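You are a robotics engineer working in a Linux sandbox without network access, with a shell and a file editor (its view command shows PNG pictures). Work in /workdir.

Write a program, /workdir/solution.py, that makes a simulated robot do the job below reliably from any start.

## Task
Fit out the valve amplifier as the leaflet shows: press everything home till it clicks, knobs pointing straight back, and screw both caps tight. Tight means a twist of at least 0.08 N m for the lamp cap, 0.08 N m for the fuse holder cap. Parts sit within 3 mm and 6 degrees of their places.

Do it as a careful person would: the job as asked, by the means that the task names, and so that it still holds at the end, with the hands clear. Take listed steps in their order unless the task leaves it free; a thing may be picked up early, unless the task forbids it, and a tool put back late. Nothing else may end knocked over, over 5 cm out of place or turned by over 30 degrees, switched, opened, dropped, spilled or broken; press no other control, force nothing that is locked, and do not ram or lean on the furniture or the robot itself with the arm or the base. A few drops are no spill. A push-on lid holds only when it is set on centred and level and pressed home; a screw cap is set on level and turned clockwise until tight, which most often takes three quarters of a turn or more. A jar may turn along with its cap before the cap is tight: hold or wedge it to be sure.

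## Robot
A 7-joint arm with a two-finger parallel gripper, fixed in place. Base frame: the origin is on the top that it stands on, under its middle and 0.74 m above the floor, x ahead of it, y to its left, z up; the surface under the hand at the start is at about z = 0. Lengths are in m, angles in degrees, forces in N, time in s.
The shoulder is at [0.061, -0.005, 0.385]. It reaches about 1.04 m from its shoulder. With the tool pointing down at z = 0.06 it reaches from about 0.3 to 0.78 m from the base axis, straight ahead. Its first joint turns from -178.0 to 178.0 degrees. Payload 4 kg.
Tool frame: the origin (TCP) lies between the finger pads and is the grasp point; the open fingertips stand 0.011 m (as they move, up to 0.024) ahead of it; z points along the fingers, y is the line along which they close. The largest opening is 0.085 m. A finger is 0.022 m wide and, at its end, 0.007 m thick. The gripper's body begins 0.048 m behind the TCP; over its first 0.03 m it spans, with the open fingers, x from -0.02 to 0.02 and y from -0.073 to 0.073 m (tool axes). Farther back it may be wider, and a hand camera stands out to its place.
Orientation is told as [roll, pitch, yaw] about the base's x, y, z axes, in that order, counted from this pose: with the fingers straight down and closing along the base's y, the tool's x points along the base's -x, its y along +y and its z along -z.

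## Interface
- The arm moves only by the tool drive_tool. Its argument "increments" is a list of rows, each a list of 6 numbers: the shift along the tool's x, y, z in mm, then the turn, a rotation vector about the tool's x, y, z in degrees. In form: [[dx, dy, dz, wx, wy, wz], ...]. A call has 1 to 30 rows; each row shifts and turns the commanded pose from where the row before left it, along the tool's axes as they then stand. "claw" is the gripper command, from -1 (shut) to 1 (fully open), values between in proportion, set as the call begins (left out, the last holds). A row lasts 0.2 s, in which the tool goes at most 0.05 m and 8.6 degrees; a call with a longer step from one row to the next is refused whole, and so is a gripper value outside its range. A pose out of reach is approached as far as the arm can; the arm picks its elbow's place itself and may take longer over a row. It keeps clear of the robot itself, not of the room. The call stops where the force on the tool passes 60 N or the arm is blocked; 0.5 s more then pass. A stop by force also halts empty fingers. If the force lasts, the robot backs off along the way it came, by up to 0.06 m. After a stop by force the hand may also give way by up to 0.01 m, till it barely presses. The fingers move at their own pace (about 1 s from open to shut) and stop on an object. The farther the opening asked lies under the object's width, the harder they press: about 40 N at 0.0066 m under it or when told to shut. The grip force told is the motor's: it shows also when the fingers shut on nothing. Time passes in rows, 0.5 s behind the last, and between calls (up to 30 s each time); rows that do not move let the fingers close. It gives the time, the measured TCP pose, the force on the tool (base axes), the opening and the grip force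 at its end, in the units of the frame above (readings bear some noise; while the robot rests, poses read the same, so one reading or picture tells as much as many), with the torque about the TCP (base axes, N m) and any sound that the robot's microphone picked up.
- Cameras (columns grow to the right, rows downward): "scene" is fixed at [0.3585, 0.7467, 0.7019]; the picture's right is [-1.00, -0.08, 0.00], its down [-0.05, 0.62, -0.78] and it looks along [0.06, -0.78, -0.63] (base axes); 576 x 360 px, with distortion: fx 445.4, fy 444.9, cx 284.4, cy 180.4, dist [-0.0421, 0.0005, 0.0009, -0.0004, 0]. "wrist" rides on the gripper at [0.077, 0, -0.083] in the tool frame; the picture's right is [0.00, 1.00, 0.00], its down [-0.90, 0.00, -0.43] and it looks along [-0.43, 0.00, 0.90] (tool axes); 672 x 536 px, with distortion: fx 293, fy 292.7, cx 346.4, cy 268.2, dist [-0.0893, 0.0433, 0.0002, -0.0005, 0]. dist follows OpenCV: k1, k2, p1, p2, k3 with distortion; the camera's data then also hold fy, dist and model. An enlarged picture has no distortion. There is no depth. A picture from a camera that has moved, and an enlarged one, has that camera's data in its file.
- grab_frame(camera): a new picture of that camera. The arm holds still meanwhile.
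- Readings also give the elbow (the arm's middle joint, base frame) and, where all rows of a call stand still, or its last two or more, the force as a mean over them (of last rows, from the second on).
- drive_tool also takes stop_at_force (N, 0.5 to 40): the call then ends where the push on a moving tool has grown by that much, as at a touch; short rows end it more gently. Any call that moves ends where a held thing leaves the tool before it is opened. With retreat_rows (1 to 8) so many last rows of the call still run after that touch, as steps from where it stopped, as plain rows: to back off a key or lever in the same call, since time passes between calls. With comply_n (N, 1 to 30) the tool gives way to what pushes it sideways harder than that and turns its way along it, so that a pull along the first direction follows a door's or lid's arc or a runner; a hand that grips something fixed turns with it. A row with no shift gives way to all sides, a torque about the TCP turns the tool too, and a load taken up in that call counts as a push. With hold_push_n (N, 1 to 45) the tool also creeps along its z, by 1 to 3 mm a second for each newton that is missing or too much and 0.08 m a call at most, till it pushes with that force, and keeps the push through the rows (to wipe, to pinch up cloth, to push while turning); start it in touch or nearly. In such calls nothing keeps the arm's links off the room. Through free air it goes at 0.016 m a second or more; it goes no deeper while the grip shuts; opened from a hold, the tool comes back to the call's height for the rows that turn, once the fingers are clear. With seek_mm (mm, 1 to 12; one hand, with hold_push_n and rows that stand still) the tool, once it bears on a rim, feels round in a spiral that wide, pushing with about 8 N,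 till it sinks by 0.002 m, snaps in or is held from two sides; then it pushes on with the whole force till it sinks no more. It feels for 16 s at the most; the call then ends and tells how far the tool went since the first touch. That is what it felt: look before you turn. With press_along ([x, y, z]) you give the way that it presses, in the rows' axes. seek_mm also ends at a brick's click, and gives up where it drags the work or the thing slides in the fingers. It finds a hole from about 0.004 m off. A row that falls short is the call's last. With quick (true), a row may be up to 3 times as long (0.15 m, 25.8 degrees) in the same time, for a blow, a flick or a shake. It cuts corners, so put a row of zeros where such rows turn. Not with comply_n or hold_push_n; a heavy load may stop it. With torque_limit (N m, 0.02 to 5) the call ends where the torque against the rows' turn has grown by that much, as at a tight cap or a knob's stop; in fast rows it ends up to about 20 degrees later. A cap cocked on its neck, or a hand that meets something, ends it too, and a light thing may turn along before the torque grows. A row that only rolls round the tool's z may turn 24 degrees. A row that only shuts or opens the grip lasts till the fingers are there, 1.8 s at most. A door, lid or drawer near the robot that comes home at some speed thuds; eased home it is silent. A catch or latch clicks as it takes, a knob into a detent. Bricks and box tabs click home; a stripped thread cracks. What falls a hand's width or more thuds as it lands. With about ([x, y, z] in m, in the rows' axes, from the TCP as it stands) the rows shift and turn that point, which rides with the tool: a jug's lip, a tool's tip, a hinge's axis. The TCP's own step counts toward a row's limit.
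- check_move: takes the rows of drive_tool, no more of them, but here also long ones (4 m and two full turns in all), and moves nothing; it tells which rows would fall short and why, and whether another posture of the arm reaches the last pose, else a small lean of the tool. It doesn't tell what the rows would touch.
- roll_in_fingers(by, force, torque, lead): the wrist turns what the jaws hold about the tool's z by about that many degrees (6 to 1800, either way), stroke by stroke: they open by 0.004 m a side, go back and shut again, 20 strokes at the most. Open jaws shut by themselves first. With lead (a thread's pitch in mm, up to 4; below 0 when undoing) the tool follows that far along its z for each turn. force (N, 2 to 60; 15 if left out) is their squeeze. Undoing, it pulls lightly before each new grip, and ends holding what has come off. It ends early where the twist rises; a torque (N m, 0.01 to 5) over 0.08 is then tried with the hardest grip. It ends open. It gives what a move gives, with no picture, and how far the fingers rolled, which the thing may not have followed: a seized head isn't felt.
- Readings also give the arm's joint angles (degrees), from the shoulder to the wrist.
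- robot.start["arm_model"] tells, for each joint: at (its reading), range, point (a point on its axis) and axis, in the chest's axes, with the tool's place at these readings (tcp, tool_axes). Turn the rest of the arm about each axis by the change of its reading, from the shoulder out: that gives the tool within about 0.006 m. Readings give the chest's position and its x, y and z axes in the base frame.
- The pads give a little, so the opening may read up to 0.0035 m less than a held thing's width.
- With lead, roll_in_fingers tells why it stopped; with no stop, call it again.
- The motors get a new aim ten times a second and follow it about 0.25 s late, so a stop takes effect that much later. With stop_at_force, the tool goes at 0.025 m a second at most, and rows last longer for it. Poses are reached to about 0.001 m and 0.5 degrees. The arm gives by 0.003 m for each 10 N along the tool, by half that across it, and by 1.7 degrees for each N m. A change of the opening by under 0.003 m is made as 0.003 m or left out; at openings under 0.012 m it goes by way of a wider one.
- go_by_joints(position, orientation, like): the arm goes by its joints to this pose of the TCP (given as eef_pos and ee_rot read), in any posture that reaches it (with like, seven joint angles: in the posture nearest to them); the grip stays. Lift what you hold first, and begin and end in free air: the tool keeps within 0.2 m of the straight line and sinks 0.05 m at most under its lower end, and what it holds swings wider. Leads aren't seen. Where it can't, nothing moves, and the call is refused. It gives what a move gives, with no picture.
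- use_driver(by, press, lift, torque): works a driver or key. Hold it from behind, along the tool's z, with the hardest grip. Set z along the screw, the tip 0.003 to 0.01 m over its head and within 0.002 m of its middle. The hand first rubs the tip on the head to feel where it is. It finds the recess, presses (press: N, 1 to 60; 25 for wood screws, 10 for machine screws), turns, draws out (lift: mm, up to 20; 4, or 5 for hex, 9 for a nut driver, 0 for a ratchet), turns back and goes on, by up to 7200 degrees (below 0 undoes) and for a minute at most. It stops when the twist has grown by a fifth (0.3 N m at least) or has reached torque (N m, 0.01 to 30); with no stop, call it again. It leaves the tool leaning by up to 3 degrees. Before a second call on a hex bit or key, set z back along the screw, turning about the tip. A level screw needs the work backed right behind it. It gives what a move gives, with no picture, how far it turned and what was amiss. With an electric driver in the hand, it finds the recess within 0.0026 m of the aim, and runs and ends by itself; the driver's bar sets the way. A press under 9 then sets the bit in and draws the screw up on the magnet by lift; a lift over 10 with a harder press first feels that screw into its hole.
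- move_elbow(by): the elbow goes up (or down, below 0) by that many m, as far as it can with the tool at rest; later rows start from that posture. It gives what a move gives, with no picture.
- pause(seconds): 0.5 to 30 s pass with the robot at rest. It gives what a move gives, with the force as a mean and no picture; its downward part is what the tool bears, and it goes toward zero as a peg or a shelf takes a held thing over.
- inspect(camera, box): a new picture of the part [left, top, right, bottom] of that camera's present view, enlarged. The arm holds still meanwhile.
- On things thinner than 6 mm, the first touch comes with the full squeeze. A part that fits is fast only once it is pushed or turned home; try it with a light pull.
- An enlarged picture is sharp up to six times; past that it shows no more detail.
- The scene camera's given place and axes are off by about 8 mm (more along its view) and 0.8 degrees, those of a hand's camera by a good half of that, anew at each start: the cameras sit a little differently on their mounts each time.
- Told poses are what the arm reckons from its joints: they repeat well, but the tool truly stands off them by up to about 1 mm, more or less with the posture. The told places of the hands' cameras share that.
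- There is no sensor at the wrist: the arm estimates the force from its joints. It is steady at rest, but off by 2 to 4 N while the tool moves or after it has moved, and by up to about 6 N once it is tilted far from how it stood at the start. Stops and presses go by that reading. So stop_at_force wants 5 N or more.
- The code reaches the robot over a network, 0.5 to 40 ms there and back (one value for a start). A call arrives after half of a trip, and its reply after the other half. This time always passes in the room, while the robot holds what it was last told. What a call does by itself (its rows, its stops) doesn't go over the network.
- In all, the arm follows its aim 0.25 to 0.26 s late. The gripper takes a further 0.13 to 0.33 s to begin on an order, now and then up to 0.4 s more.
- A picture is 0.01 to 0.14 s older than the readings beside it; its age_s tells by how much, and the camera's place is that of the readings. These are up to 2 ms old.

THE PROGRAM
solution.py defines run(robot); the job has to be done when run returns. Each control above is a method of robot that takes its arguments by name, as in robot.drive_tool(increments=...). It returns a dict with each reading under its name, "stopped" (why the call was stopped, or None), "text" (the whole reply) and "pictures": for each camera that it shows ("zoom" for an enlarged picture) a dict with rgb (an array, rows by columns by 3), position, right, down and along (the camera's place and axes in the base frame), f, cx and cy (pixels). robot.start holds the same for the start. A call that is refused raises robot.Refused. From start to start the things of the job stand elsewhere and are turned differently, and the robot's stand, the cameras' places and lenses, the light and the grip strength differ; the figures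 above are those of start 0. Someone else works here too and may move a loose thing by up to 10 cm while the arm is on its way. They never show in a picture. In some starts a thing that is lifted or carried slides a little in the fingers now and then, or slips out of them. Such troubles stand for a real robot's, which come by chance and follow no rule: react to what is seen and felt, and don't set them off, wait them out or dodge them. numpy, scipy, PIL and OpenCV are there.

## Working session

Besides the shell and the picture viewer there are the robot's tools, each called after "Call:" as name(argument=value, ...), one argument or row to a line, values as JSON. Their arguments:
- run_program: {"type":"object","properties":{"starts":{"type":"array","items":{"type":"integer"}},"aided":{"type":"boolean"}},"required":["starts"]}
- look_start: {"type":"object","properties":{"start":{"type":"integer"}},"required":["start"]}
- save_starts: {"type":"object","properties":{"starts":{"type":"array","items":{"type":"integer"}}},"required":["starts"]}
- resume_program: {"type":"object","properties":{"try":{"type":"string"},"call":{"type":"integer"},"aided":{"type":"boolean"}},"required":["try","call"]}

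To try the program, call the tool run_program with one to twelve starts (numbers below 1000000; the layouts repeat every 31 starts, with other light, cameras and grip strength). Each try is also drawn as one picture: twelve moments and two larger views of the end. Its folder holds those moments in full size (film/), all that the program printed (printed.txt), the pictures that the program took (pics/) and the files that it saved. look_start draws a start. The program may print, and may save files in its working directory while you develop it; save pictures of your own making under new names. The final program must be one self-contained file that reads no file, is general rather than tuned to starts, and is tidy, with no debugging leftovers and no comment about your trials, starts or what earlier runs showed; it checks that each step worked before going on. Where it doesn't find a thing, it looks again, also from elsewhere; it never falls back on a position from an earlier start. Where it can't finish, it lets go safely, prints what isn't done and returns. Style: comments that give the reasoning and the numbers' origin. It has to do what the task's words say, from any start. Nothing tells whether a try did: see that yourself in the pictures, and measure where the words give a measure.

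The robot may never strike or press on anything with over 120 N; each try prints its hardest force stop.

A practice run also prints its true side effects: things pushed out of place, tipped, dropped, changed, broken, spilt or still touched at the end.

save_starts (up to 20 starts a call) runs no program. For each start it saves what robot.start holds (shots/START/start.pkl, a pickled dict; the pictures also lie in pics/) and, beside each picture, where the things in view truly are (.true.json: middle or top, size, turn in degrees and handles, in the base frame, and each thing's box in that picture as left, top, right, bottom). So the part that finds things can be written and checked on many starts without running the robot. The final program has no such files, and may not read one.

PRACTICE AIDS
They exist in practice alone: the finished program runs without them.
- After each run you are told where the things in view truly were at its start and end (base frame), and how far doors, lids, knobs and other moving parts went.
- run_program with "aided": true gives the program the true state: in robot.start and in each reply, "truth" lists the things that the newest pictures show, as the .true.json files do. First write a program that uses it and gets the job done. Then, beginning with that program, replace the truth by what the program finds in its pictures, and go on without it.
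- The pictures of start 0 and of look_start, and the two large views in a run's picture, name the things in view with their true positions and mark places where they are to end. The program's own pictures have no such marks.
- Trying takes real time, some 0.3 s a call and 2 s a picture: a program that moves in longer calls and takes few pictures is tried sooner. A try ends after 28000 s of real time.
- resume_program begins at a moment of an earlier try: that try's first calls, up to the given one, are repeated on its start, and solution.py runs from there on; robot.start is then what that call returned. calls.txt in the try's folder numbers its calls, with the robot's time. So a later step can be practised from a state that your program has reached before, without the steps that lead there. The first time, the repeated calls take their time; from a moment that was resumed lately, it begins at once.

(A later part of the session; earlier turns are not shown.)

```bash
cd /workdir; cat src/80_handling.py
```

```text
# --------------------------------------------------------------------------------------
# Handling parts
# --------------------------------------------------------------------------------------

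TOUCH, DRAGGING = 7.0, 6.0  # N; the force reading wanders by up to 4 N while the arm moves
# Parts slide in the fingers from about 35 N on, so harder pushes are made on their tops. These
# grow in small steps, for the hand jolts when a part snaps home.
PUSHES_IN_HAND, PUSHES_ON_TOP = (16, 26), (20, 26, 32, 38, 45)
THREAD_PITCH, THREAD_ANGLE = 0.75 * MM, 1050  # both caps get tight after about three turns
MOST_STROKES = 40
# Pads that slip on a tight cap creep off it, by up to 1 mm in 8 degrees, so the last strokes begin
# short. They grow while the twist is in doubt, for longer ones show it better.
LAST_STROKES = 42
TIGHT = 0.16  # N m, as the mean of four strokes: the task's 0.08, and twice that mean's error


class Handler:
    """Takes parts, puts them down, presses them home and turns them."""

    def __init__(self, surveyor, planner):
        self.surveyor, self.planner = surveyor, planner
        self.mover, self.arm, self.bench = surveyor.mover, surveyor.arm, surveyor.bench
        self.width = 0.0  # of the part in the hand

    def opening(self, tool, width, part):
        """The widest opening, up to 6 mm a side, that brings the fingers no nearer to other things."""
        widths = width + 2 * np.arange(LEAST_MARGIN, 6.1 * MM, MM)
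        tools = tool.shifted(np.zeros((len(widths), 3)))
        gaps = hand_gaps(self.bench.solids(part) + self.bench.clutter, tools, widths, 3 * MM, -np.inf)
        return widths[gaps > gaps[0] - 0.3 * MM].max()

    @staticmethod
    def stand_off(tool, part):
        """From a grip, the way to where the fingers are well over the part; in the pads' plane."""
        closing = tool.rot[:, 1]
        way = unit(UP - closing[2] * closing)
        top = part.pose.place(part.kind.hull)[:, 2].max()
        return way * max(0.04, top + 0.022 - tool.place([0, 0, tip_reach(0)])[2]) / way[2]

    def approach(self, tool, way):
        """Goes to `way` off a pose of the tool, which counts as failed if the arm can't get there."""
        try:
            self.mover.travel(tool.shifted(way))
        except Trouble:
            self.planner.failed.append(tool)
            raise

    def feel_to(self, tool, way):
        """Comes along `way` to a pose that should be free, ready to stop at a touch."""
        arm = self.arm
        for short, step in ((12, 5), (5, 4), (0, 3)):  # each leg makes up the last one's error
            pose = tool.shifted(short * MM * unit(way))
            if arm.glide(pose, step * MM, stop_at_force=TOUCH) and norm(arm.tool.pos - pose.pos) > 2.5 * MM:
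                arm.glide(tool.shifted(way), 0.01)
                self.planner.failed.append(tool)
                raise Trouble("the fingers met something", tool.pos)

    def sound(self, tool, part):
        """A slim part that lies there leaves the fingertips no room for the 1 mm that heights are
        off, so they feel for what it lies on. Corrects the part's height and the hand's."""
        arm, bench, hand = self.arm, self.bench, self.mover.balls()
        drops = np.arange(0, 4.6, 0.1) * MM
        gap = drops[clearance(bench.slabs(), tool.shifted(-np.outer(drops, UP)), hand) < 0].min(initial=1)
        if gap == 1 or clearance(bench.solids(part), tool.shifted(-UP * gap)[None], hand)[0] < -0.2 * MM:
            return
        arm.glide(tool.shifted(-UP * (gap + 4 * MM)), 1.5 * MM, stop_at_force=TOUCH)
        error = np.clip(arm.tool.pos[2] + gap - tool.pos[2], -2.5 * MM, 2.5 * MM)
        resting = bench.lay_down(part.kind, part.middle, bearing(part.pose.axis))
        rise = Part(part.kind, resting).middle[2] + error - part.middle[2]
        part.pose = part.pose.shifted(UP * rise)
        # A little deeper than planned is surer, but the tips reach out by 0.4 mm as they shut.
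        arm.settle(tool.shifted(UP * max(rise - MM, error - gap + 0.4 * MM)))

    def grip(self, tool, width, part):
        """Shuts the fingers on a part, and checks by their opening that they hold it."""
        opening = self.arm.width
        self.arm.open_to(width - 13 * MM)  # the full squeeze, but they cannot snap shut on losing it
        if not -3.5 * MM < self.arm.width - width < 2.5 * MM:  # the pads give by up to 3.5 mm
            self.arm.open_to(opening)
            self.arm.glide(self.arm.tool.shifted(self.stand_off(tool, part)), 0.01)
            self.planner.failed.append(tool)
            raise Trouble(f"the fingers did not get hold of the {part.kind.name}", part.middle)

    def hover(self, transfer, opening):
        """Goes over a part and checks its place. Gives the tool's pose on it, and the way out."""
        part, before = transfer.part, transfer.part.pose
        tool = before @ transfer.grip
        way = self.stand_off(tool, part)
        self.arm.open_to(opening)
        self.approach(tool, way)
        self.surveyor.glance(part, rise=0.15, lean=0.3, swing=3)
        if norm(part.pose.pos - before.pos) > 3 * MM:
            raise Trouble(f"the {part.kind.name} has shifted")
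        if not self.arm.is_at(tool.shifted(way)):
            self.approach(tool, way)
        tool = tool.turned(least_turn(before.axis, part.pose.axis), before.pos)
        return tool.shifted(part.pose.pos - before.pos), way

    def drag(self, transfer):
        """The fingertips grip better than the bench does, so the part goes along with them."""
        arm, part = self.arm, transfer.part
        tool, way = self.hover(transfer, transfer.width)
        self.feel_to(tool.shifted(UP * MM), way)
        arm.push_down(DRAGGING, rest=6)
        rows = straight_way(arm.tool, arm.tool.shifted(transfer.drag), 0.004)
        arm.push_down(DRAGGING, list(rows), stop_at_force=15)
        arm.glide(arm.tool.shifted(way), 0.01)
        part.pose = part.pose.shifted(transfer.drag)
        self.planner.failed.append(tool)  # in case that it has stayed behind
        self.surveyor.glance(part, shift=3, swing=10)

    def pick(self, transfer):
        arm, part = self.arm, transfer.part
        tool, way = self.hover(transfer, self.opening(part.pose @ transfer.grip, transfer.width, part))
        self.feel_to(tool, way)
        if part.lying:
            self.sound(tool, part)
        self.grip(tool, transfer.width, part)
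        self.bench.parts.remove(part)
        self.mover.load = self.centred(Part(part.kind, arm.tool.inverse() @ part.pose))
        self.width = transfer.width
        arm.glide(arm.tool.shifted(UP * 0.02), 0.005)
        self.check_held()

    @staticmethod
    def centred(load):
        """The pads draw a part to their middle, and square to them."""
        along = abs(load.pose.axis[1]) > 0.7
        square = load.pose.axis * ([0, 1, 0] if along else [1, 0, 1])
        load.pose = load.pose.turned(least_turn(load.pose.axis, square), load.middle)
        load.pose = load.pose.shifted(-Y * load.middle[1])
        return load

    def check_held(self):
        if self.arm.width < self.width - 4 * MM:
            raise Dropped("the part slipped out of the fingers", self.arm.tool.pos)

    def measure_held(self):
        """Looks at how the part now sits in the fingers."""
        arm, load = self.arm, self.mover.load
        self.check_held()
        if abs(load.pose.axis[1]) > 0.7:  # held by its ends, which the pads hide
            return
        picture = arm.close_up(arm.tool.place(load.middle), 0.012 + load.kind.length / 2 * MM, 0.5 * MM)

        def fit(slide):
            pose = load.pose @ Pose(-UP * slide)
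            height = np.clip(pose.local(UP * (tip_reach(self.width) - 5 * MM))[2], 0, load.kind.length * MM)
            return fit_held(picture, Part(load.kind, pose), height, self.bench.things())

        sighting = fit(0)
        # A fit reaches 8 mm along the part. A long one can slide farther and still be held.
        if sighting.certainty < 0.5 and (slid := fit(13 * MM)).certainty > 0.5:
            sighting = slid
        part = sighting.part if sighting.certainty > 0.3 else self.held()  # it is known to be there
        self.surveyor.read_pointer(part, [picture])
        load.pose = arm.tool.inverse() @ part.pose

    def aim(self, tool, goal):
        """The pose nearest to this one of the tool that has the held part right at the goal."""
        load = self.mover.load
        if goal.keyed:
            return goal.pose @ load.pose.inverse()
        tool = tool.turned(least_turn((tool @ load.pose).axis, goal.pose.axis), tool.pos)
        return tool.shifted(goal.pose.pos - (tool @ load.pose).pos)

    def held(self):
        return Part(self.mover.load.kind, self.arm.tool @ self.mover.load.pose)

    def put(self, goals, wary=True):
        """Brings the held part to the best of the goals, lets go of it there, and gives it.
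        Unless wary, an early touch on a free place is put down to a slide in the fingers."""
        arm = self.arm
        goal, tool = self.planner.placing(self.mover.load, self.width, goals)
        clicks = arm.clicks
        if goal.seat:
            self.insert(goal, tool)
        elif self.set_down(goal, tool) > 5 * MM and wary:
            raise Trouble("something is in the way", goal.pose.pos)
        self.check_held()
        part = self.held()
        if goal.seat:  # it drops in as far as it goes by itself, or stays where it was pushed
            part.clicked = arm.clicks > clicks
            foot = (part.pose.pos[2] - self.bench.level) / MM
            height = goal.seat.home if part.clicked else np.clip(foot + 1, goal.seat.home, goal.seat.snug)
            upright = part.pose.turned(least_turn(part.pose.axis, UP), part.pose.pos)
            part.pose = Pose(self.bench.place(goal.seat, height).pos, upright.rot)
            part.seat = goal.seat if goal.seat.fixture is CHASSIS else None
        self.release(part)
        return part

    def put_down_here(self):
        """As a last resort, lowers the held part onto whatever is below it."""
        arm = self.arm
        arm.glide(arm.tool.shifted(UP * (self.bench.level - arm.tool.pos[2])), 0.005, stop_at_force=TOUCH)
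        self.release(self.held())

    def release(self, part):
        arm, tool = self.arm, self.arm.tool
        arm.open_to(self.opening(tool, self.width, None))
        self.mover.load = None
        self.bench.parts.append(part)
        arm.glide(tool.shifted(self.stand_off(tool, part)), 0.01)
        if part.kind is KNOB or not part.clicked:  # a click tells more than a picture does
            self.surveyor.glance(part, shift=1.5, rise=1 if part.seat else 0.15, lean=2, swing=6)

    def set_down(self, goal, tool):
        """Lowers the held part till it touches. Gives by how much that came too early."""
        arm = self.arm
        self.approach(tool, UP * 0.025)
        self.measure_held()
        tool = self.aim(tool, goal)
        if not arm.glide(tool.shifted(UP * 5 * MM), 0.005, stop_at_force=TOUCH):
            arm.glide(tool.shifted(-UP * 5 * MM), 0.002, stop_at_force=TOUCH)
        return arm.tool.pos[2] - tool.pos[2]

    def refit(self, fixture):
        """Checks a fixture's place from close by, for it is loose. Gives the change in its pose."""
        bench, old, held = self.bench, self.bench.poses[fixture], self.held()
        others = bench.part_solids() + held.kind.solids(held.pose)
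        pose, support = fit_fixture([self.arm.picture()], fixture, old, others, 1.5)
        if support < 0.9 * FIXTURE_SEEN:  # the hand hides some of it
            raise Trouble(f"the {fixture.name} is not where it was", self.arm.tool.pos)
        bench.move(fixture, pose)
        return pose @ old.inverse()

    def insert(self, goal, tool):
        """Lowers the held part into or onto a seat, and pushes it home if it has a click."""
        arm, seat = self.arm, goal.seat
        depth, slim = (goal.pose.pos[2] - self.bench.level) / MM, seat.kind in SLIM

        def aimed(height):
            return self.aim(tool, goal).shifted(UP * (height - depth) * MM)

        def foot():
            return (self.held().pose.pos[2] - self.bench.level) / MM

        def is_in():
            aside = norm((self.held().pose.pos - goal.pose.pos)[:2]) / MM
            needed = seat.mouth - seat.kind.length / 6 if slim else min(seat.snug + 2, seat.mouth - 1)
            return (foot() < needed and aside < 4.5
                    and angle_between(self.held().pose.axis, UP) < 12)

        def push_home():
            """Tells whether it is safe to let go: a valve that stays up may be on the socket's rim."""
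            if goal.keyed:
                self.true_pointer(seat)
            return (depth > seat.snug - 0.1
                    or self.push_till_click(PUSHES_IN_HAND, lambda: foot() < seat.home - 2)
                    or foot() < seat.mouth - 5)

        self.approach(tool, UP * (seat.mouth + 14 - depth) * MM)
        self.measure_held()
        if seat.fixture is CHASSIS:
            goal = Goal(self.refit(CHASSIS) @ goal.pose, seat=seat)
        # Feeling for the hole would swivel a slim part in the fingers. That is rather set down anew,
        # each time shifted along the pads, the one way in which its place is unsure.
        along_pads = unit(np.cross(tool.rot[:, 1], UP))
        for count, shift in enumerate((0, 0, 1.7, -1.7, 3.4, -3.4) if slim else (0, 0, 0), 1):
            for over in (8, 3):
                arm.glide(aimed(seat.mouth + over).shifted(shift * MM * along_pads), 0.004)
            down = aimed(max(depth, seat.snug) - 0.5).shifted(shift * MM * along_pads)
            arm.glide(down, 0.003, stop_at_force=TOUCH)
            if not is_in() and not slim:
                arm.push_down(10, rest=2, seek_mm=3)
            if is_in() and slim:  # the hand also sinks if the part gives way in the fingers
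                self.measure_held()
            if is_in() and (push_home() or count == 3):  # by then it is rather a stiff fit
                return
            arm.glide(arm.tool.shifted(UP * (seat.mouth + 12 - foot()) * MM), 0.005)
            self.measure_held()
        raise Trouble(f"the {seat.kind.name} does not go in")

    def true_pointer(self, seat):
        """A knob that has clicked home no longer turns, so it is trued while loose on its shaft."""
        arm, snug = self.arm, self.bench.place(seat, seat.snug)
        for _ in range(3):
            picture = arm.close_up(snug.place([0, 0, 0.01]), 0.02, 0.5 * MM)
            knob = fit_part([picture], KNOB, snug, [], shift=0.7, rise=1, lean=1.5).part
            seen = along_pointer(picture, knob.pose)
            error = wrap(snug.yaw - seen.yaw) if seen else 0.0
            if abs(error) < 1.2:
                break
            arm.glide(arm.tool.turned(about(UP, np.clip(error, -15, 15)), snug.pos))
        self.mover.load.pose = arm.tool.inverse() @ snug

    def push_till_click(self, forces, too_deep):
        arm, clicks = self.arm, self.arm.clicks
        for force in forces:
            arm.push_down(force, rest=4)
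            if arm.clicks > clicks or too_deep():
                break
        arm.push_down(3, rest=3)  # the arm is springy: ease off before letting go
        return arm.clicks > clicks

    def press_on_top(self, part):
        """Presses a seated part home with the shut fingertips."""
        arm = self.arm
        tilt, spin = grid([0, 8, -8, 15, -15, 22, -22, 30, -30, 37, -37], SPINS)
        # On a flat top, a leaning fingertip bears with its lower edge; that goes over the middle.
        aside = 9 * MM * np.sign(tilt) * (part.kind.radii[-1] > 5)
        tools = (Pose(part.top, about(UP, spin) @ POINTING_DOWN @ about(Y, tilt))
                 @ Pose(np.outer(aside, X) - UP * tip_reach(0)))
        cost = self.planner.rate(tools, 0.0, part) + 4 * tilt_cost(tilt)
        if not np.isfinite(cost.min()):
            raise Trouble(f"the fingers cannot reach the top of the {part.kind.name}")
        tool = tools[cost.argmin()]
        arm.open_to(0)
        self.approach(tool, UP * 0.03)
        self.feel_to(tool.shifted(UP * 4 * MM), UP * 0.026)
        sunk = tool.pos[2] - (part.seat.snug - part.seat.home + 3) * MM
        arm.glide(tool.shifted(-UP * 4 * MM), 0.002, stop_at_force=TOUCH)
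        part.clicked = self.push_till_click(PUSHES_ON_TOP, lambda: arm.tool.pos[2] < sunk)
        arm.glide(tool.shifted(UP * 0.045), 0.01)

    def screw_tight(self, part):
        """Screws a cap on, stroke by stroke, till the fingers slip on it.

        The tool leans where it must, so each stroke swings it about the cap's axis. The torque
        reading is off by 0.1 N m or so after a move, but steady at rest, so the twist on the cap is
        what it loses when the fingers open. Slipping pads give 0.2 to 0.4 N m."""
        arm, axis = self.arm, self.bench.place(part.seat, 0).pos
        start, width, sweep = self.planner.stroke(part, 105)
        way = self.stand_off(start, part)
        opening = min(self.opening(start.turned(about(UP, -sweep * share), axis), width, part)
                      for share in (0, 0.5, 1))
        arm.open_to(opening)
        self.approach(start, way)
        self.feel_to(start, way)
        twists = []

        def swung(tool, first, last):
            angles = np.linspace(first, last, int(np.ceil(abs(last - first) / 7)) + 1)[1:]
            return [tool.turned(about(UP, -angle), axis) for angle in angles]

        def torque():
            return arm.reading["ft_torque"][2] + np.cross(arm.tool.pos - axis, arm.reading["ft_force"])[2]

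        for count in range(MOST_STROKES):
            angle = min(sweep, max(THREAD_ANGLE - part.turned, LAST_STROKES + 7 * len(twists)))
            part.turned += angle
            self.grip(start, width, part)
            if count:
                arm.follow(swung(start, 0, angle))
            else:  # pressed down at first, so that the thread takes
                arm.push_down(6, swung(arm.tool, 0, angle))
                arm.push_down(2, rest=2)
            gripping = torque()
            arm.open_to(opening)
            if part.turned > THREAD_ANGLE:  # any earlier, a twist is a chance reading
                twists.append(gripping - torque())
            else:
                start = start.shifted(-UP * THREAD_PITCH * angle / 360)
            if tight := len(twists) >= 4 and np.mean(twists[-4:]) > TIGHT:
                break
            arm.follow(swung(start, angle, 0))
            arm.settle(start, 0.6 * MM)
        arm.glide(arm.tool.shifted(way), 0.01)
        return tight
```

```bash
cd /workdir; cat src/65_grips.py
```

```text
# --------------------------------------------------------------------------------------
# Choosing how to hold a part
# --------------------------------------------------------------------------------------

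SPINS = np.arange(0, 360, 15.0)  # of the hand about a part's axis
PAD_HALF, PAD_DEPTH = 11, 28     # mm of a finger's pad that are used
LEAST_MARGIN = 2 * MM            # between a part and each open finger
LEAST_GAP = 0.8 * MM             # between the hand and anything else
AWKWARD = 20.0                   # the cost of a move that is worth avoiding; an easy one costs 1 to 5


@dataclass
class Grips:
    """Ways to hold a kind of part: the tool's pose in the part's frame before any spin about its
    axis, the width held, and a cost that is 0 for a perfectly firm and sure grip."""
    pose: Pose
    width: np.ndarray
    cost: np.ndarray

    def __getitem__(self, index):
        return Grips(self.pose[index], self.width[index], self.cost[index])

    def tools(self, pose):
        """Tool poses (grip, spin) on a part at this pose."""
        return (pose @ Pose(rot=about(UP, SPINS)))[None] @ self.pose[:, None]

    @property
    def tilt(self):
        return angle_between(self.pose.axis, -UP)


@functools.cache
def side_grips(kind):
    """Grips across the part's width. The hand tilts about the line along which the fingers close:
    at 0 it comes over the part's top, at 90 from the side."""
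    step = np.clip(kind.radius / 3.5, 1.2, 4)
    tilts = np.r_[0, np.outer((1, -1), [8, 15, 22, 30, 37, 45, 52, 60, 68, *range(75, 180, 15)]).ravel()]
    tilt, out, up = grid(tilts, step * np.arange(-6, 7),
                         np.arange(0, kind.length + 8, max(step, kind.length / 16)))
    rot, tip = POINTING_DOWN @ about(Y, tilt), np.stack([out, 0 * out, up], -1)
    # How far each point of the part's axis lies inside the pad's outline.
    heights = np.arange(0.25, kind.length, 0.5)
    across, _, ahead = np.moveaxis((np.outer(heights, UP) - tip[:, None]) @ rot, -1, 0)
    inset = np.minimum(PAD_HALF - np.abs(across), -ahead)
    radii = kind.firm_radius_at(heights)
    half = np.sqrt(np.maximum(radii ** 2 - np.minimum(inset + 0.7, 0) ** 2, 0)).max(1)
    touching = (inset > 0.8) & (-ahead < PAD_DEPTH) & (radii > half[:, None] - 0.45)
    contact, deepest = 0.5 * touching.sum(1), np.where(touching, inset, 0).max(1)
    off_middle = np.abs((touching @ heights) / np.maximum(touching.sum(1), 1) / kind.length - 0.55)
    cost = (2.5 * np.maximum(0, 1 - contact / min(1.3 * kind.radius + 3, 16)) ** 2
            + 2 * np.maximum(0, 1 - deepest / min(kind.radius, 7)) ** 2 + 1.5 * off_middle)
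    width = np.round(2 * half) * MM
    grips = Grips(Pose(tip * MM, rot) @ Pose(-np.outer(tip_reach(width), UP)), width, cost)
    grips = grips[(contact >= 2.5) & (half > kind.radius - 2.3)]  # never by the pins
    # The part's far end must not meet the knuckles.
    return grips[hand_gaps(kind.solids(Pose()), grips.pose, grips.width + 5 * MM, MM) > 0]


@functools.cache
def end_grips(kind):
    """Grips from end to end, for a part that lies too close to other things to be taken by its sides.
    The fingers may stand off its middle and skewed to it, as long as both ends stay on the pads."""
    aside, skew, flip, spin, depth = grid((0, -2, 2, -4, 4, -6, 6), (0, -7, 7, -13, 13), (0, 180),
                                          (0, SPINS[1] / 2), (0.35, 0.6))
    off = np.abs(aside) + kind.length / 2 * np.abs(np.sin(np.radians(skew)))
    width = np.full(len(aside), kind.length * MM)
    pose = (Pose([0, 0, kind.length / 2 * MM], about(UP, spin) @ about(X, 90.0) @ about(UP, skew + flip))
            @ Pose(np.stack([aside * MM, 0 * aside, depth * kind.radius * MM - tip_reach(width)], -1)))
    cost = 30 / kind.radius - 1 + off / 6 - depth  # a slim part's round end slips off its pad
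    return Grips(pose, width, cost)[(off < PAD_HALF - 2) & (width < FULLY_OPEN - 3 * MM)]


def saddles(part):
    """Tool poses at which the tips of the half-open fingers rest astride a lying part, and their
    opening. Leaning sideways by more than a little would roll the part out from under them."""
    kind = part.kind
    width = round(1.2 * kind.radius) * MM
    share, pitch, roll, flip = grid((0.35, 0.5, 0.65), (0, -15, 15), (0, -7, 7), (0, 180))
    over = (np.sqrt(kind.radius ** 2 - (width / 2 / MM) ** 2)
            + PAD_HALF * np.abs(np.sin(np.radians(pitch)))) * MM
    crest = Pose(part.pose.place(np.outer(share, UP) * kind.length * MM),
                 about(UP, bearing(part.pose.axis) + flip) @ about(X, roll))
    tips = crest @ Pose(np.outer(over, UP), POINTING_DOWN @ about(Y, pitch))
    return tips @ Pose(-UP * tip_reach(width)), width


def hand_gaps(solids, tools, widths, enough, hopeless=0.0):
    gaps = np.zeros(len(tools))
    for width in np.unique(widths.round(3)):
        use = widths.round(3) == width
        gaps[use] = clearance(solids, tools[use], hand_balls(min(width, FULLY_OPEN)), enough, hopeless)
    return gaps


def tilt_cost(tilt):
    """A hand that comes from above presses best and leaves the part straightest."""
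    return (tilt / 40) ** 2


def askew(tools):
    """How far from level the line is along which the fingers close."""
    return np.abs(angle_between(tools.rot[..., 1], UP) - 90)


@dataclass
class Goal:
    """Where to let go of a part."""
    pose: Pose
    cost: float = 0.0
    seat: Seat = None  # the hole or shaft that it goes into or onto, if any

    @property
    def keyed(self):
        """Whether the part's turn about its own axis matters."""
        return self.seat is not None and self.seat.kind is KNOB


@dataclass
class Transfer:
    part: Part
    grip: Pose  # the tool in the part's frame
    width: float
    goals: list
    cost: float
    drag: np.ndarray = None  # the shift, if the part is dragged instead of lifted


class Planner:
    def __init__(self, bench):
        self.bench = bench
        self.failed = []  # tool poses at which a grasp went wrong
        self.detours = 0  # moves made for the present seat that did not end there

    def rate(self, tools, widths, *without, margin=LEAST_MARGIN):
        """The cost of having the hand at these poses (any array shape), open and shut."""
        bench, shape = self.bench, tools.pos.shape[:-1]
        tools, widths = stacked([tools]), np.broadcast_to(widths, shape).ravel()
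        cost = np.where(tools.axis[:, 2] < -0.3, 0.0, np.inf)  # at most 72 degrees from upright
        solids = bench.solids(*without)
        slabs = [s for s in solids if isinstance(s, Box) and s.top < tools.pos[:, 2].min() - 5 * MM]
        others = [s for s in solids if s not in slabs]

        def add(costs):
            use = np.flatnonzero(np.isfinite(cost))
            if len(use):
                cost[use] += costs(tools[use], widths[use])

        def nearness(solids, opened, ample, weight, least=LEAST_GAP):
            def costs(tools, widths):
                gaps = hand_gaps(solids, tools, widths + opened, ample, least)
                return np.where(gaps < least, np.inf, weight * np.minimum(1 - gaps / ample, 3) ** 2)
            return costs

        add(nearness(slabs, 0, 3 * MM, 1))
        add(nearness(others, 2 * margin, 7 * MM, 3))
        for over in (0, 0.045):  # the hand comes from above
            add(lambda tools, _: posture(tools.shifted(UP * over))[1] / 2)
        add(nearness(others, 0, 2 * MM, 0))
        # Clutter is known only roughly, and rather too large, so some overlap merely costs.
        add(nearness(bench.clutter, 2 * margin, 6 * MM, 1, least=-18 * MM))
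        for pose in self.failed:
            alike = (norm(tools.pos - pose.pos) < 12 * MM) & (dot(tools.rot, pose.rot).sum(-1) > 2.85)
            cost += 3 * alike
        return cost.reshape(shape)

    def placings(self, grips, goal, *without):
        """Tool poses (grip, spin) that bring a part to a goal, and their costs."""
        tools = grips.tools(goal.pose)
        return tools, (self.rate(tools, grips.width[:, None], *without) + goal.cost
                       + tilt_cost(angle_between(tools.axis, -UP)) + (askew(tools) / 10) ** 2)

    def transfer(self, part, goals, grips, limit, ignoring=None):
        """The cheapest way to take a part to one of the goals, or None if all cost over the limit."""
        if not goals or not self.liftable(part, ignoring):
            return None
        floor = grips.cost + min(goal.cost for goal in goals)
        if all(Part(part.kind, goal.pose).upright for goal in goals):
            floor = floor + tilt_cost(grips.tilt)
        best, order, size = None, np.argsort(floor), 400 if part.lying else 60
        for first in range(0, len(order), size):
            if floor[order[first]] > limit - 0.8:
                break
            batch, least = grips[order[first:first + size]], floor[order[first:first + size]]
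            picks = batch.tools(part.pose)
            pick, sound = np.full(picks.pos.shape[:2], np.inf), askew(picks) < 36
            if sound.any():
                widths = np.broadcast_to(batch.width[:, None], sound.shape)
                pick[sound] = self.rate(picks[sound], widths[sound], part, ignoring)
            overtilt = np.maximum(angle_between(picks.axis, -UP) - 40, 0)
            pick += (askew(picks) / 20) ** 2 + tilt_cost(1.5 * overtilt)
            for goal in goals:
                use = np.flatnonzero(pick.min(1) + least < limit)
                use = use[np.argsort((pick.min(1) + least)[use])[:60]]
                if len(use):
                    place = self.placings(batch[use], goal, part, ignoring)[1]
                    total = (pick[use] + batch.cost[use, None]
                             + (place if goal.keyed else place.min(1, keepdims=True)))
                    grip, spin = np.unravel_index(total.argmin(), total.shape)
                    if total[grip, spin] < limit:
                        limit = total[grip, spin]
                        best = Transfer(part, part.pose.inverse() @ picks[use[grip], spin],
                                        batch.width[use[grip]], goals, limit)
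        return best

    def liftable(self, part, ignoring):
        """Whether no other part lies over this one."""
        others = [solid for other in self.bench.parts if other not in (part, ignoring) and other.lying
                  for solid in other.kind.solids(other.pose)]
        gaps = clearance(others, part.pose.shifted(np.outer(np.arange(0, 30, 4) * MM, UP)), part.kind.balls)
        return gaps.min() > min(gaps[0], 0) - 1.5 * MM

    def placing(self, load, width, goals):
        """The best of the goals for the part in the hand, and the tool's pose there."""
        grip = Grips(load.pose.inverse()[None], np.array([width]), np.zeros(1))
        options = []
        # Fingers that reach deeper than planned touch down first, and the part drops the rest.
        raised = [Goal(goal.pose.shifted(UP * 2.5 * MM), goal.cost + 2) for goal in goals if not goal.seat]
        for goal in goals + raised:
            tools, cost = self.placings(grip, goal)
            spin = 0 if goal.keyed else cost[0].argmin()
            options.append((cost[0, spin], goal, tools[0, spin]))
        cost, goal, tool = min(options, key=lambda option: option[0], default=(np.inf, None, None))
        if not np.isfinite(cost):
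            raise Trouble(f"the {load.kind.name} cannot be put there as it is held")
        return goal, tool

    def seat_goals(self, seat):
        """A part that drops into its hole by itself may be let go once a fifth of it is in."""
        heights = [seat.snug if seat.kind in CAPS else seat.home]
        if seat.kind in SLIM:
            heights += list(np.arange(seat.home + 2, seat.mouth - seat.kind.length / 5, 2))
        return [Goal(self.bench.place(seat, z), 0.1 * (z - heights[0]), seat) for z in heights]

    def standing_goals(self, part):
        """Places to stand a part on. The more slender it is, the better a hole in its store is."""
        kind, bench = part.kind, self.bench
        holes = [seat for seat in STORES if seat.kind is kind and seat.mouth > seat.home
                 and seat.fixture in bench.poses and bench.vacant(seat)]
        return ([goal for seat in holes[:2] for goal in self.seat_goals(seat)[::2]]
                + [Goal(Pose(point), kind.length / kind.radii[0] / 5) for point in self.free_places(part)])

    def upside_down_goals(self, part):
        """Places where a part that stands on its head has more room to be turned over."""
        return [Goal(Pose(point) @ end_for_end(part.kind, Pose())) for point in self.free_places(part)]

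    def lying_goals(self, part):
        """Places to lay a part on, turned so that it is easy to take and stand up afterwards."""
        poses = [self.bench.lay_down(part.kind, point, yaw)
                 for point in self.free_places(part) for yaw in range(0, 360, 30)]
        slanting = Pose(UP * 0.6 * part.kind.length * MM, POINTING_DOWN @ about(Y, [45, -45]))
        grips = Grips(slanting @ Pose([0, 0, -0.033]), np.full(2, 2 * part.kind.radius * MM), np.zeros(2))
        goals = []
        for pose in poses:
            tools = grips.tools(pose)
            cost = self.rate(tools[askew(tools) < 5], grips.width[0], part).min()
            goals.append(Goal(pose, min(cost, 10)))
        return sorted(goals, key=lambda goal: goal.cost)[:5]

    def free_places(self, part, count=3):
        """Open, level places within easy reach, the nearest to the part first."""
        bench = self.bench
        points = np.reshape([(x * SQUARE, y * SQUARE, bench.level) for x, y in bench.bare], (-1, 3))
        room = distance_to(bench.solids(part)[1:] + bench.clutter, points + UP * 6 * MM)
        reach = norm((points - SHOULDER)[:, :2])
        # Keep a hand's breadth from where no bench was seen: that may be its edge.
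        inland = (norm(points[:, None] - points) < 2.2 * SQUARE).sum(1) >= 11
        cost = norm(points - part.middle) + 4 * np.maximum(0, 0.07 - room) + 2 * np.abs(reach - 0.42)
        cost[(room < 0.035) | ~inland] = np.inf
        places = []
        while len(places) < count and np.isfinite(cost).any():
            places.append(points[cost.argmin()])
            cost[norm(points - places[-1]) < 0.05] = np.inf
        return places

    def choose(self, seat):
        """The next move toward filling a seat, or None. A part that has fallen onto the chassis
        comes first, before more is built around it."""
        bench, loose = self.bench, self.bench.loose(seat.kind)
        fallen = [part for part in loose if bench.ground(part.middle) > bench.level + 2 * RACK.top * MM]
        return (self.next_transfer(seat, fallen, 2 * AWKWARD) or self.next_transfer(seat, loose, AWKWARD)
                or self.clearing_transfer(seat.kind) or self.next_transfer(seat, loose, 2 * AWKWARD))

    def next_transfer(self, seat, parts, limit):
        """The cheapest move of one of the parts: straight to the seat, or to a place where it is
        easier to take. The latter is charged for the further moves that it needs."""
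        best, parts = None, sorted(parts, key=lambda part: not part.upright)
        for part in parts:
            if part.upright or seat.kind is not KNOB:  # else its pointer cannot be seen
                best = self.transfer(part, self.seat_goals(seat), side_grips(part.kind), limit) or best
                limit = best.cost if best else limit
        for part in parts:
            if limit > 4 and (detour := self.detour(part, limit)):
                best, limit = detour, detour.cost
        return best

    def detour(self, part, limit, ignoring=None):
        """The cheapest move to a handier place, or None. The charge grows with each such move made,
        the least for standing a part up, so that the part doesn't go round in circles."""
        best, standing, laying = None, 2.5 + (4 if part.upright else 1.5) * self.detours, 4 + 4 * self.detours
        ways = [(self.standing_goals, side_grips, standing), (self.lying_goals, side_grips, laying)]
        if part.lying:
            ways.append((self.lying_goals, end_grips, laying))
        elif not part.upright:
            ways.append((self.upside_down_goals, side_grips, laying + AWKWARD))
        for goals, grips, charge in ways:
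            if limit > charge + 1:
                found = self.transfer(part, goals(part), grips(part.kind), limit - charge, ignoring)
                if found:
                    found.cost += charge
                    best, limit = found, found.cost
        return self.drag(part, limit, ignoring, laying + 5.5) or best

    def drag(self, part, limit, ignoring, charge, ample=20 * MM):
        """The cheapest way to drag a lying part out of a tight place, or None."""
        bench, bottom = self.bench, part.middle[2] - part.kind.radius * MM
        if not part.lying or limit < charge + 1 or not self.liftable(part, ignoring):
            return None
        walls = [solid for solid in bench.solids(part, ignoring) + bench.clutter
                 if not isinstance(solid, Box) or solid.top > bottom + 2 * MM]
        shifts = heading(np.arange(0, 360, 10))[:, None] * np.arange(0, 0.13, 0.005)[:, None]
        room = clearance(walls, part.pose.shifted(shifts.reshape(-1, 3)), part.kind.balls, ample)
        room = room.reshape(shifts.shape[:2])
        # It must not be pressed against anything or go over an edge, and has to gain room.
        level = np.abs(bench.ground(part.middle + shifts) - bottom) < 3 * MM
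        passable = np.minimum.accumulate(level & (room > min(room[0, 0], 0) - MM), 1)
        sideways = norm(np.cross(unit(shifts), part.pose.axis))
        costs = np.where(passable & (room > room[0, 0] + 8 * MM),
                         charge + 10 * norm(shifts) + 4 * (1 - room / ample) ** 2 + 2 * sideways ** 2, np.inf)
        tools, width = saddles(part)
        best = None
        for k in np.argsort(costs, None)[:15]:
            shift = shifts.reshape(-1, 3)[k]
            if costs.flat[k] < limit:
                way = tools[None].shifted(np.linspace(0, 1, 6)[:, None, None] * shift)
                total = (costs.flat[k] + self.rate(way, width, part, ignoring, margin=0).max(0)
                         + tilt_cost(2 * angle_between(tools.axis, -UP)) + askew(tools) / 7)
                if total.min() < limit:
                    limit, grip = total.min(), part.pose.inverse() @ tools[total.argmin()]
                    best = Transfer(part, grip, width, [], limit, shift)
        return best

    def clearing_transfer(self, kind):
        """A move that takes away a neighbour which keeps the hand from a part of this kind."""
        loose = [part for part in self.bench.parts if not part.seat]
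        for part in self.bench.loose(kind):
            for other in sorted(loose, key=lambda other: norm(other.middle - part.middle))[1:4]:
                if norm(other.middle - part.middle) < 0.1 and self.detour(part, AWKWARD - 3, other):
                    if transfer := self.detour(other, AWKWARD):
                        return transfer
        return None

    def stroke(self, part, wanted):
        """The best grip for turning a seated part clockwise by up to `wanted` degrees at a time:
        the tool's pose at the stroke's start, the width held and the stroke's angle."""
        grips = side_grips(part.kind)
        grips = grips[(grips.tilt < 40) & (grips.cost < grips.cost.min() + 0.7)]
        grips = grips[np.argsort(grips.cost + tilt_cost(grips.tilt) / 4)[:250]]
        tools = grips.tools(part.pose)
        cost = self.rate(tools, grips.width[:, None], part) + (grips.cost + tilt_cost(grips.tilt))[:, None]
        q = posture(tools)[0]
        smooth = np.abs(q - np.roll(q, 1, 1)).max(-1) < 45  # no change of posture to the next spin
        worst, options = cost, []
        for steps in range(1, int(wanted / SPINS[1]) + 1):
            worst = np.maximum(worst, np.roll(cost, steps, 1))
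            worst[~np.roll(smooth, steps - 1, 1)] = np.inf
            grip, spin = np.unravel_index(worst.argmin(), worst.shape)
            sweep = steps * SPINS[1]
            options.append((worst[grip, spin] + 4 * wanted / sweep,
                            tools[grip, spin], grips.width[grip], sweep))
        cost, *best = min(options, key=lambda option: option[0])
        if not np.isfinite(cost):
            raise Trouble(f"the hand cannot turn the {part.kind.name}")
        return best
```

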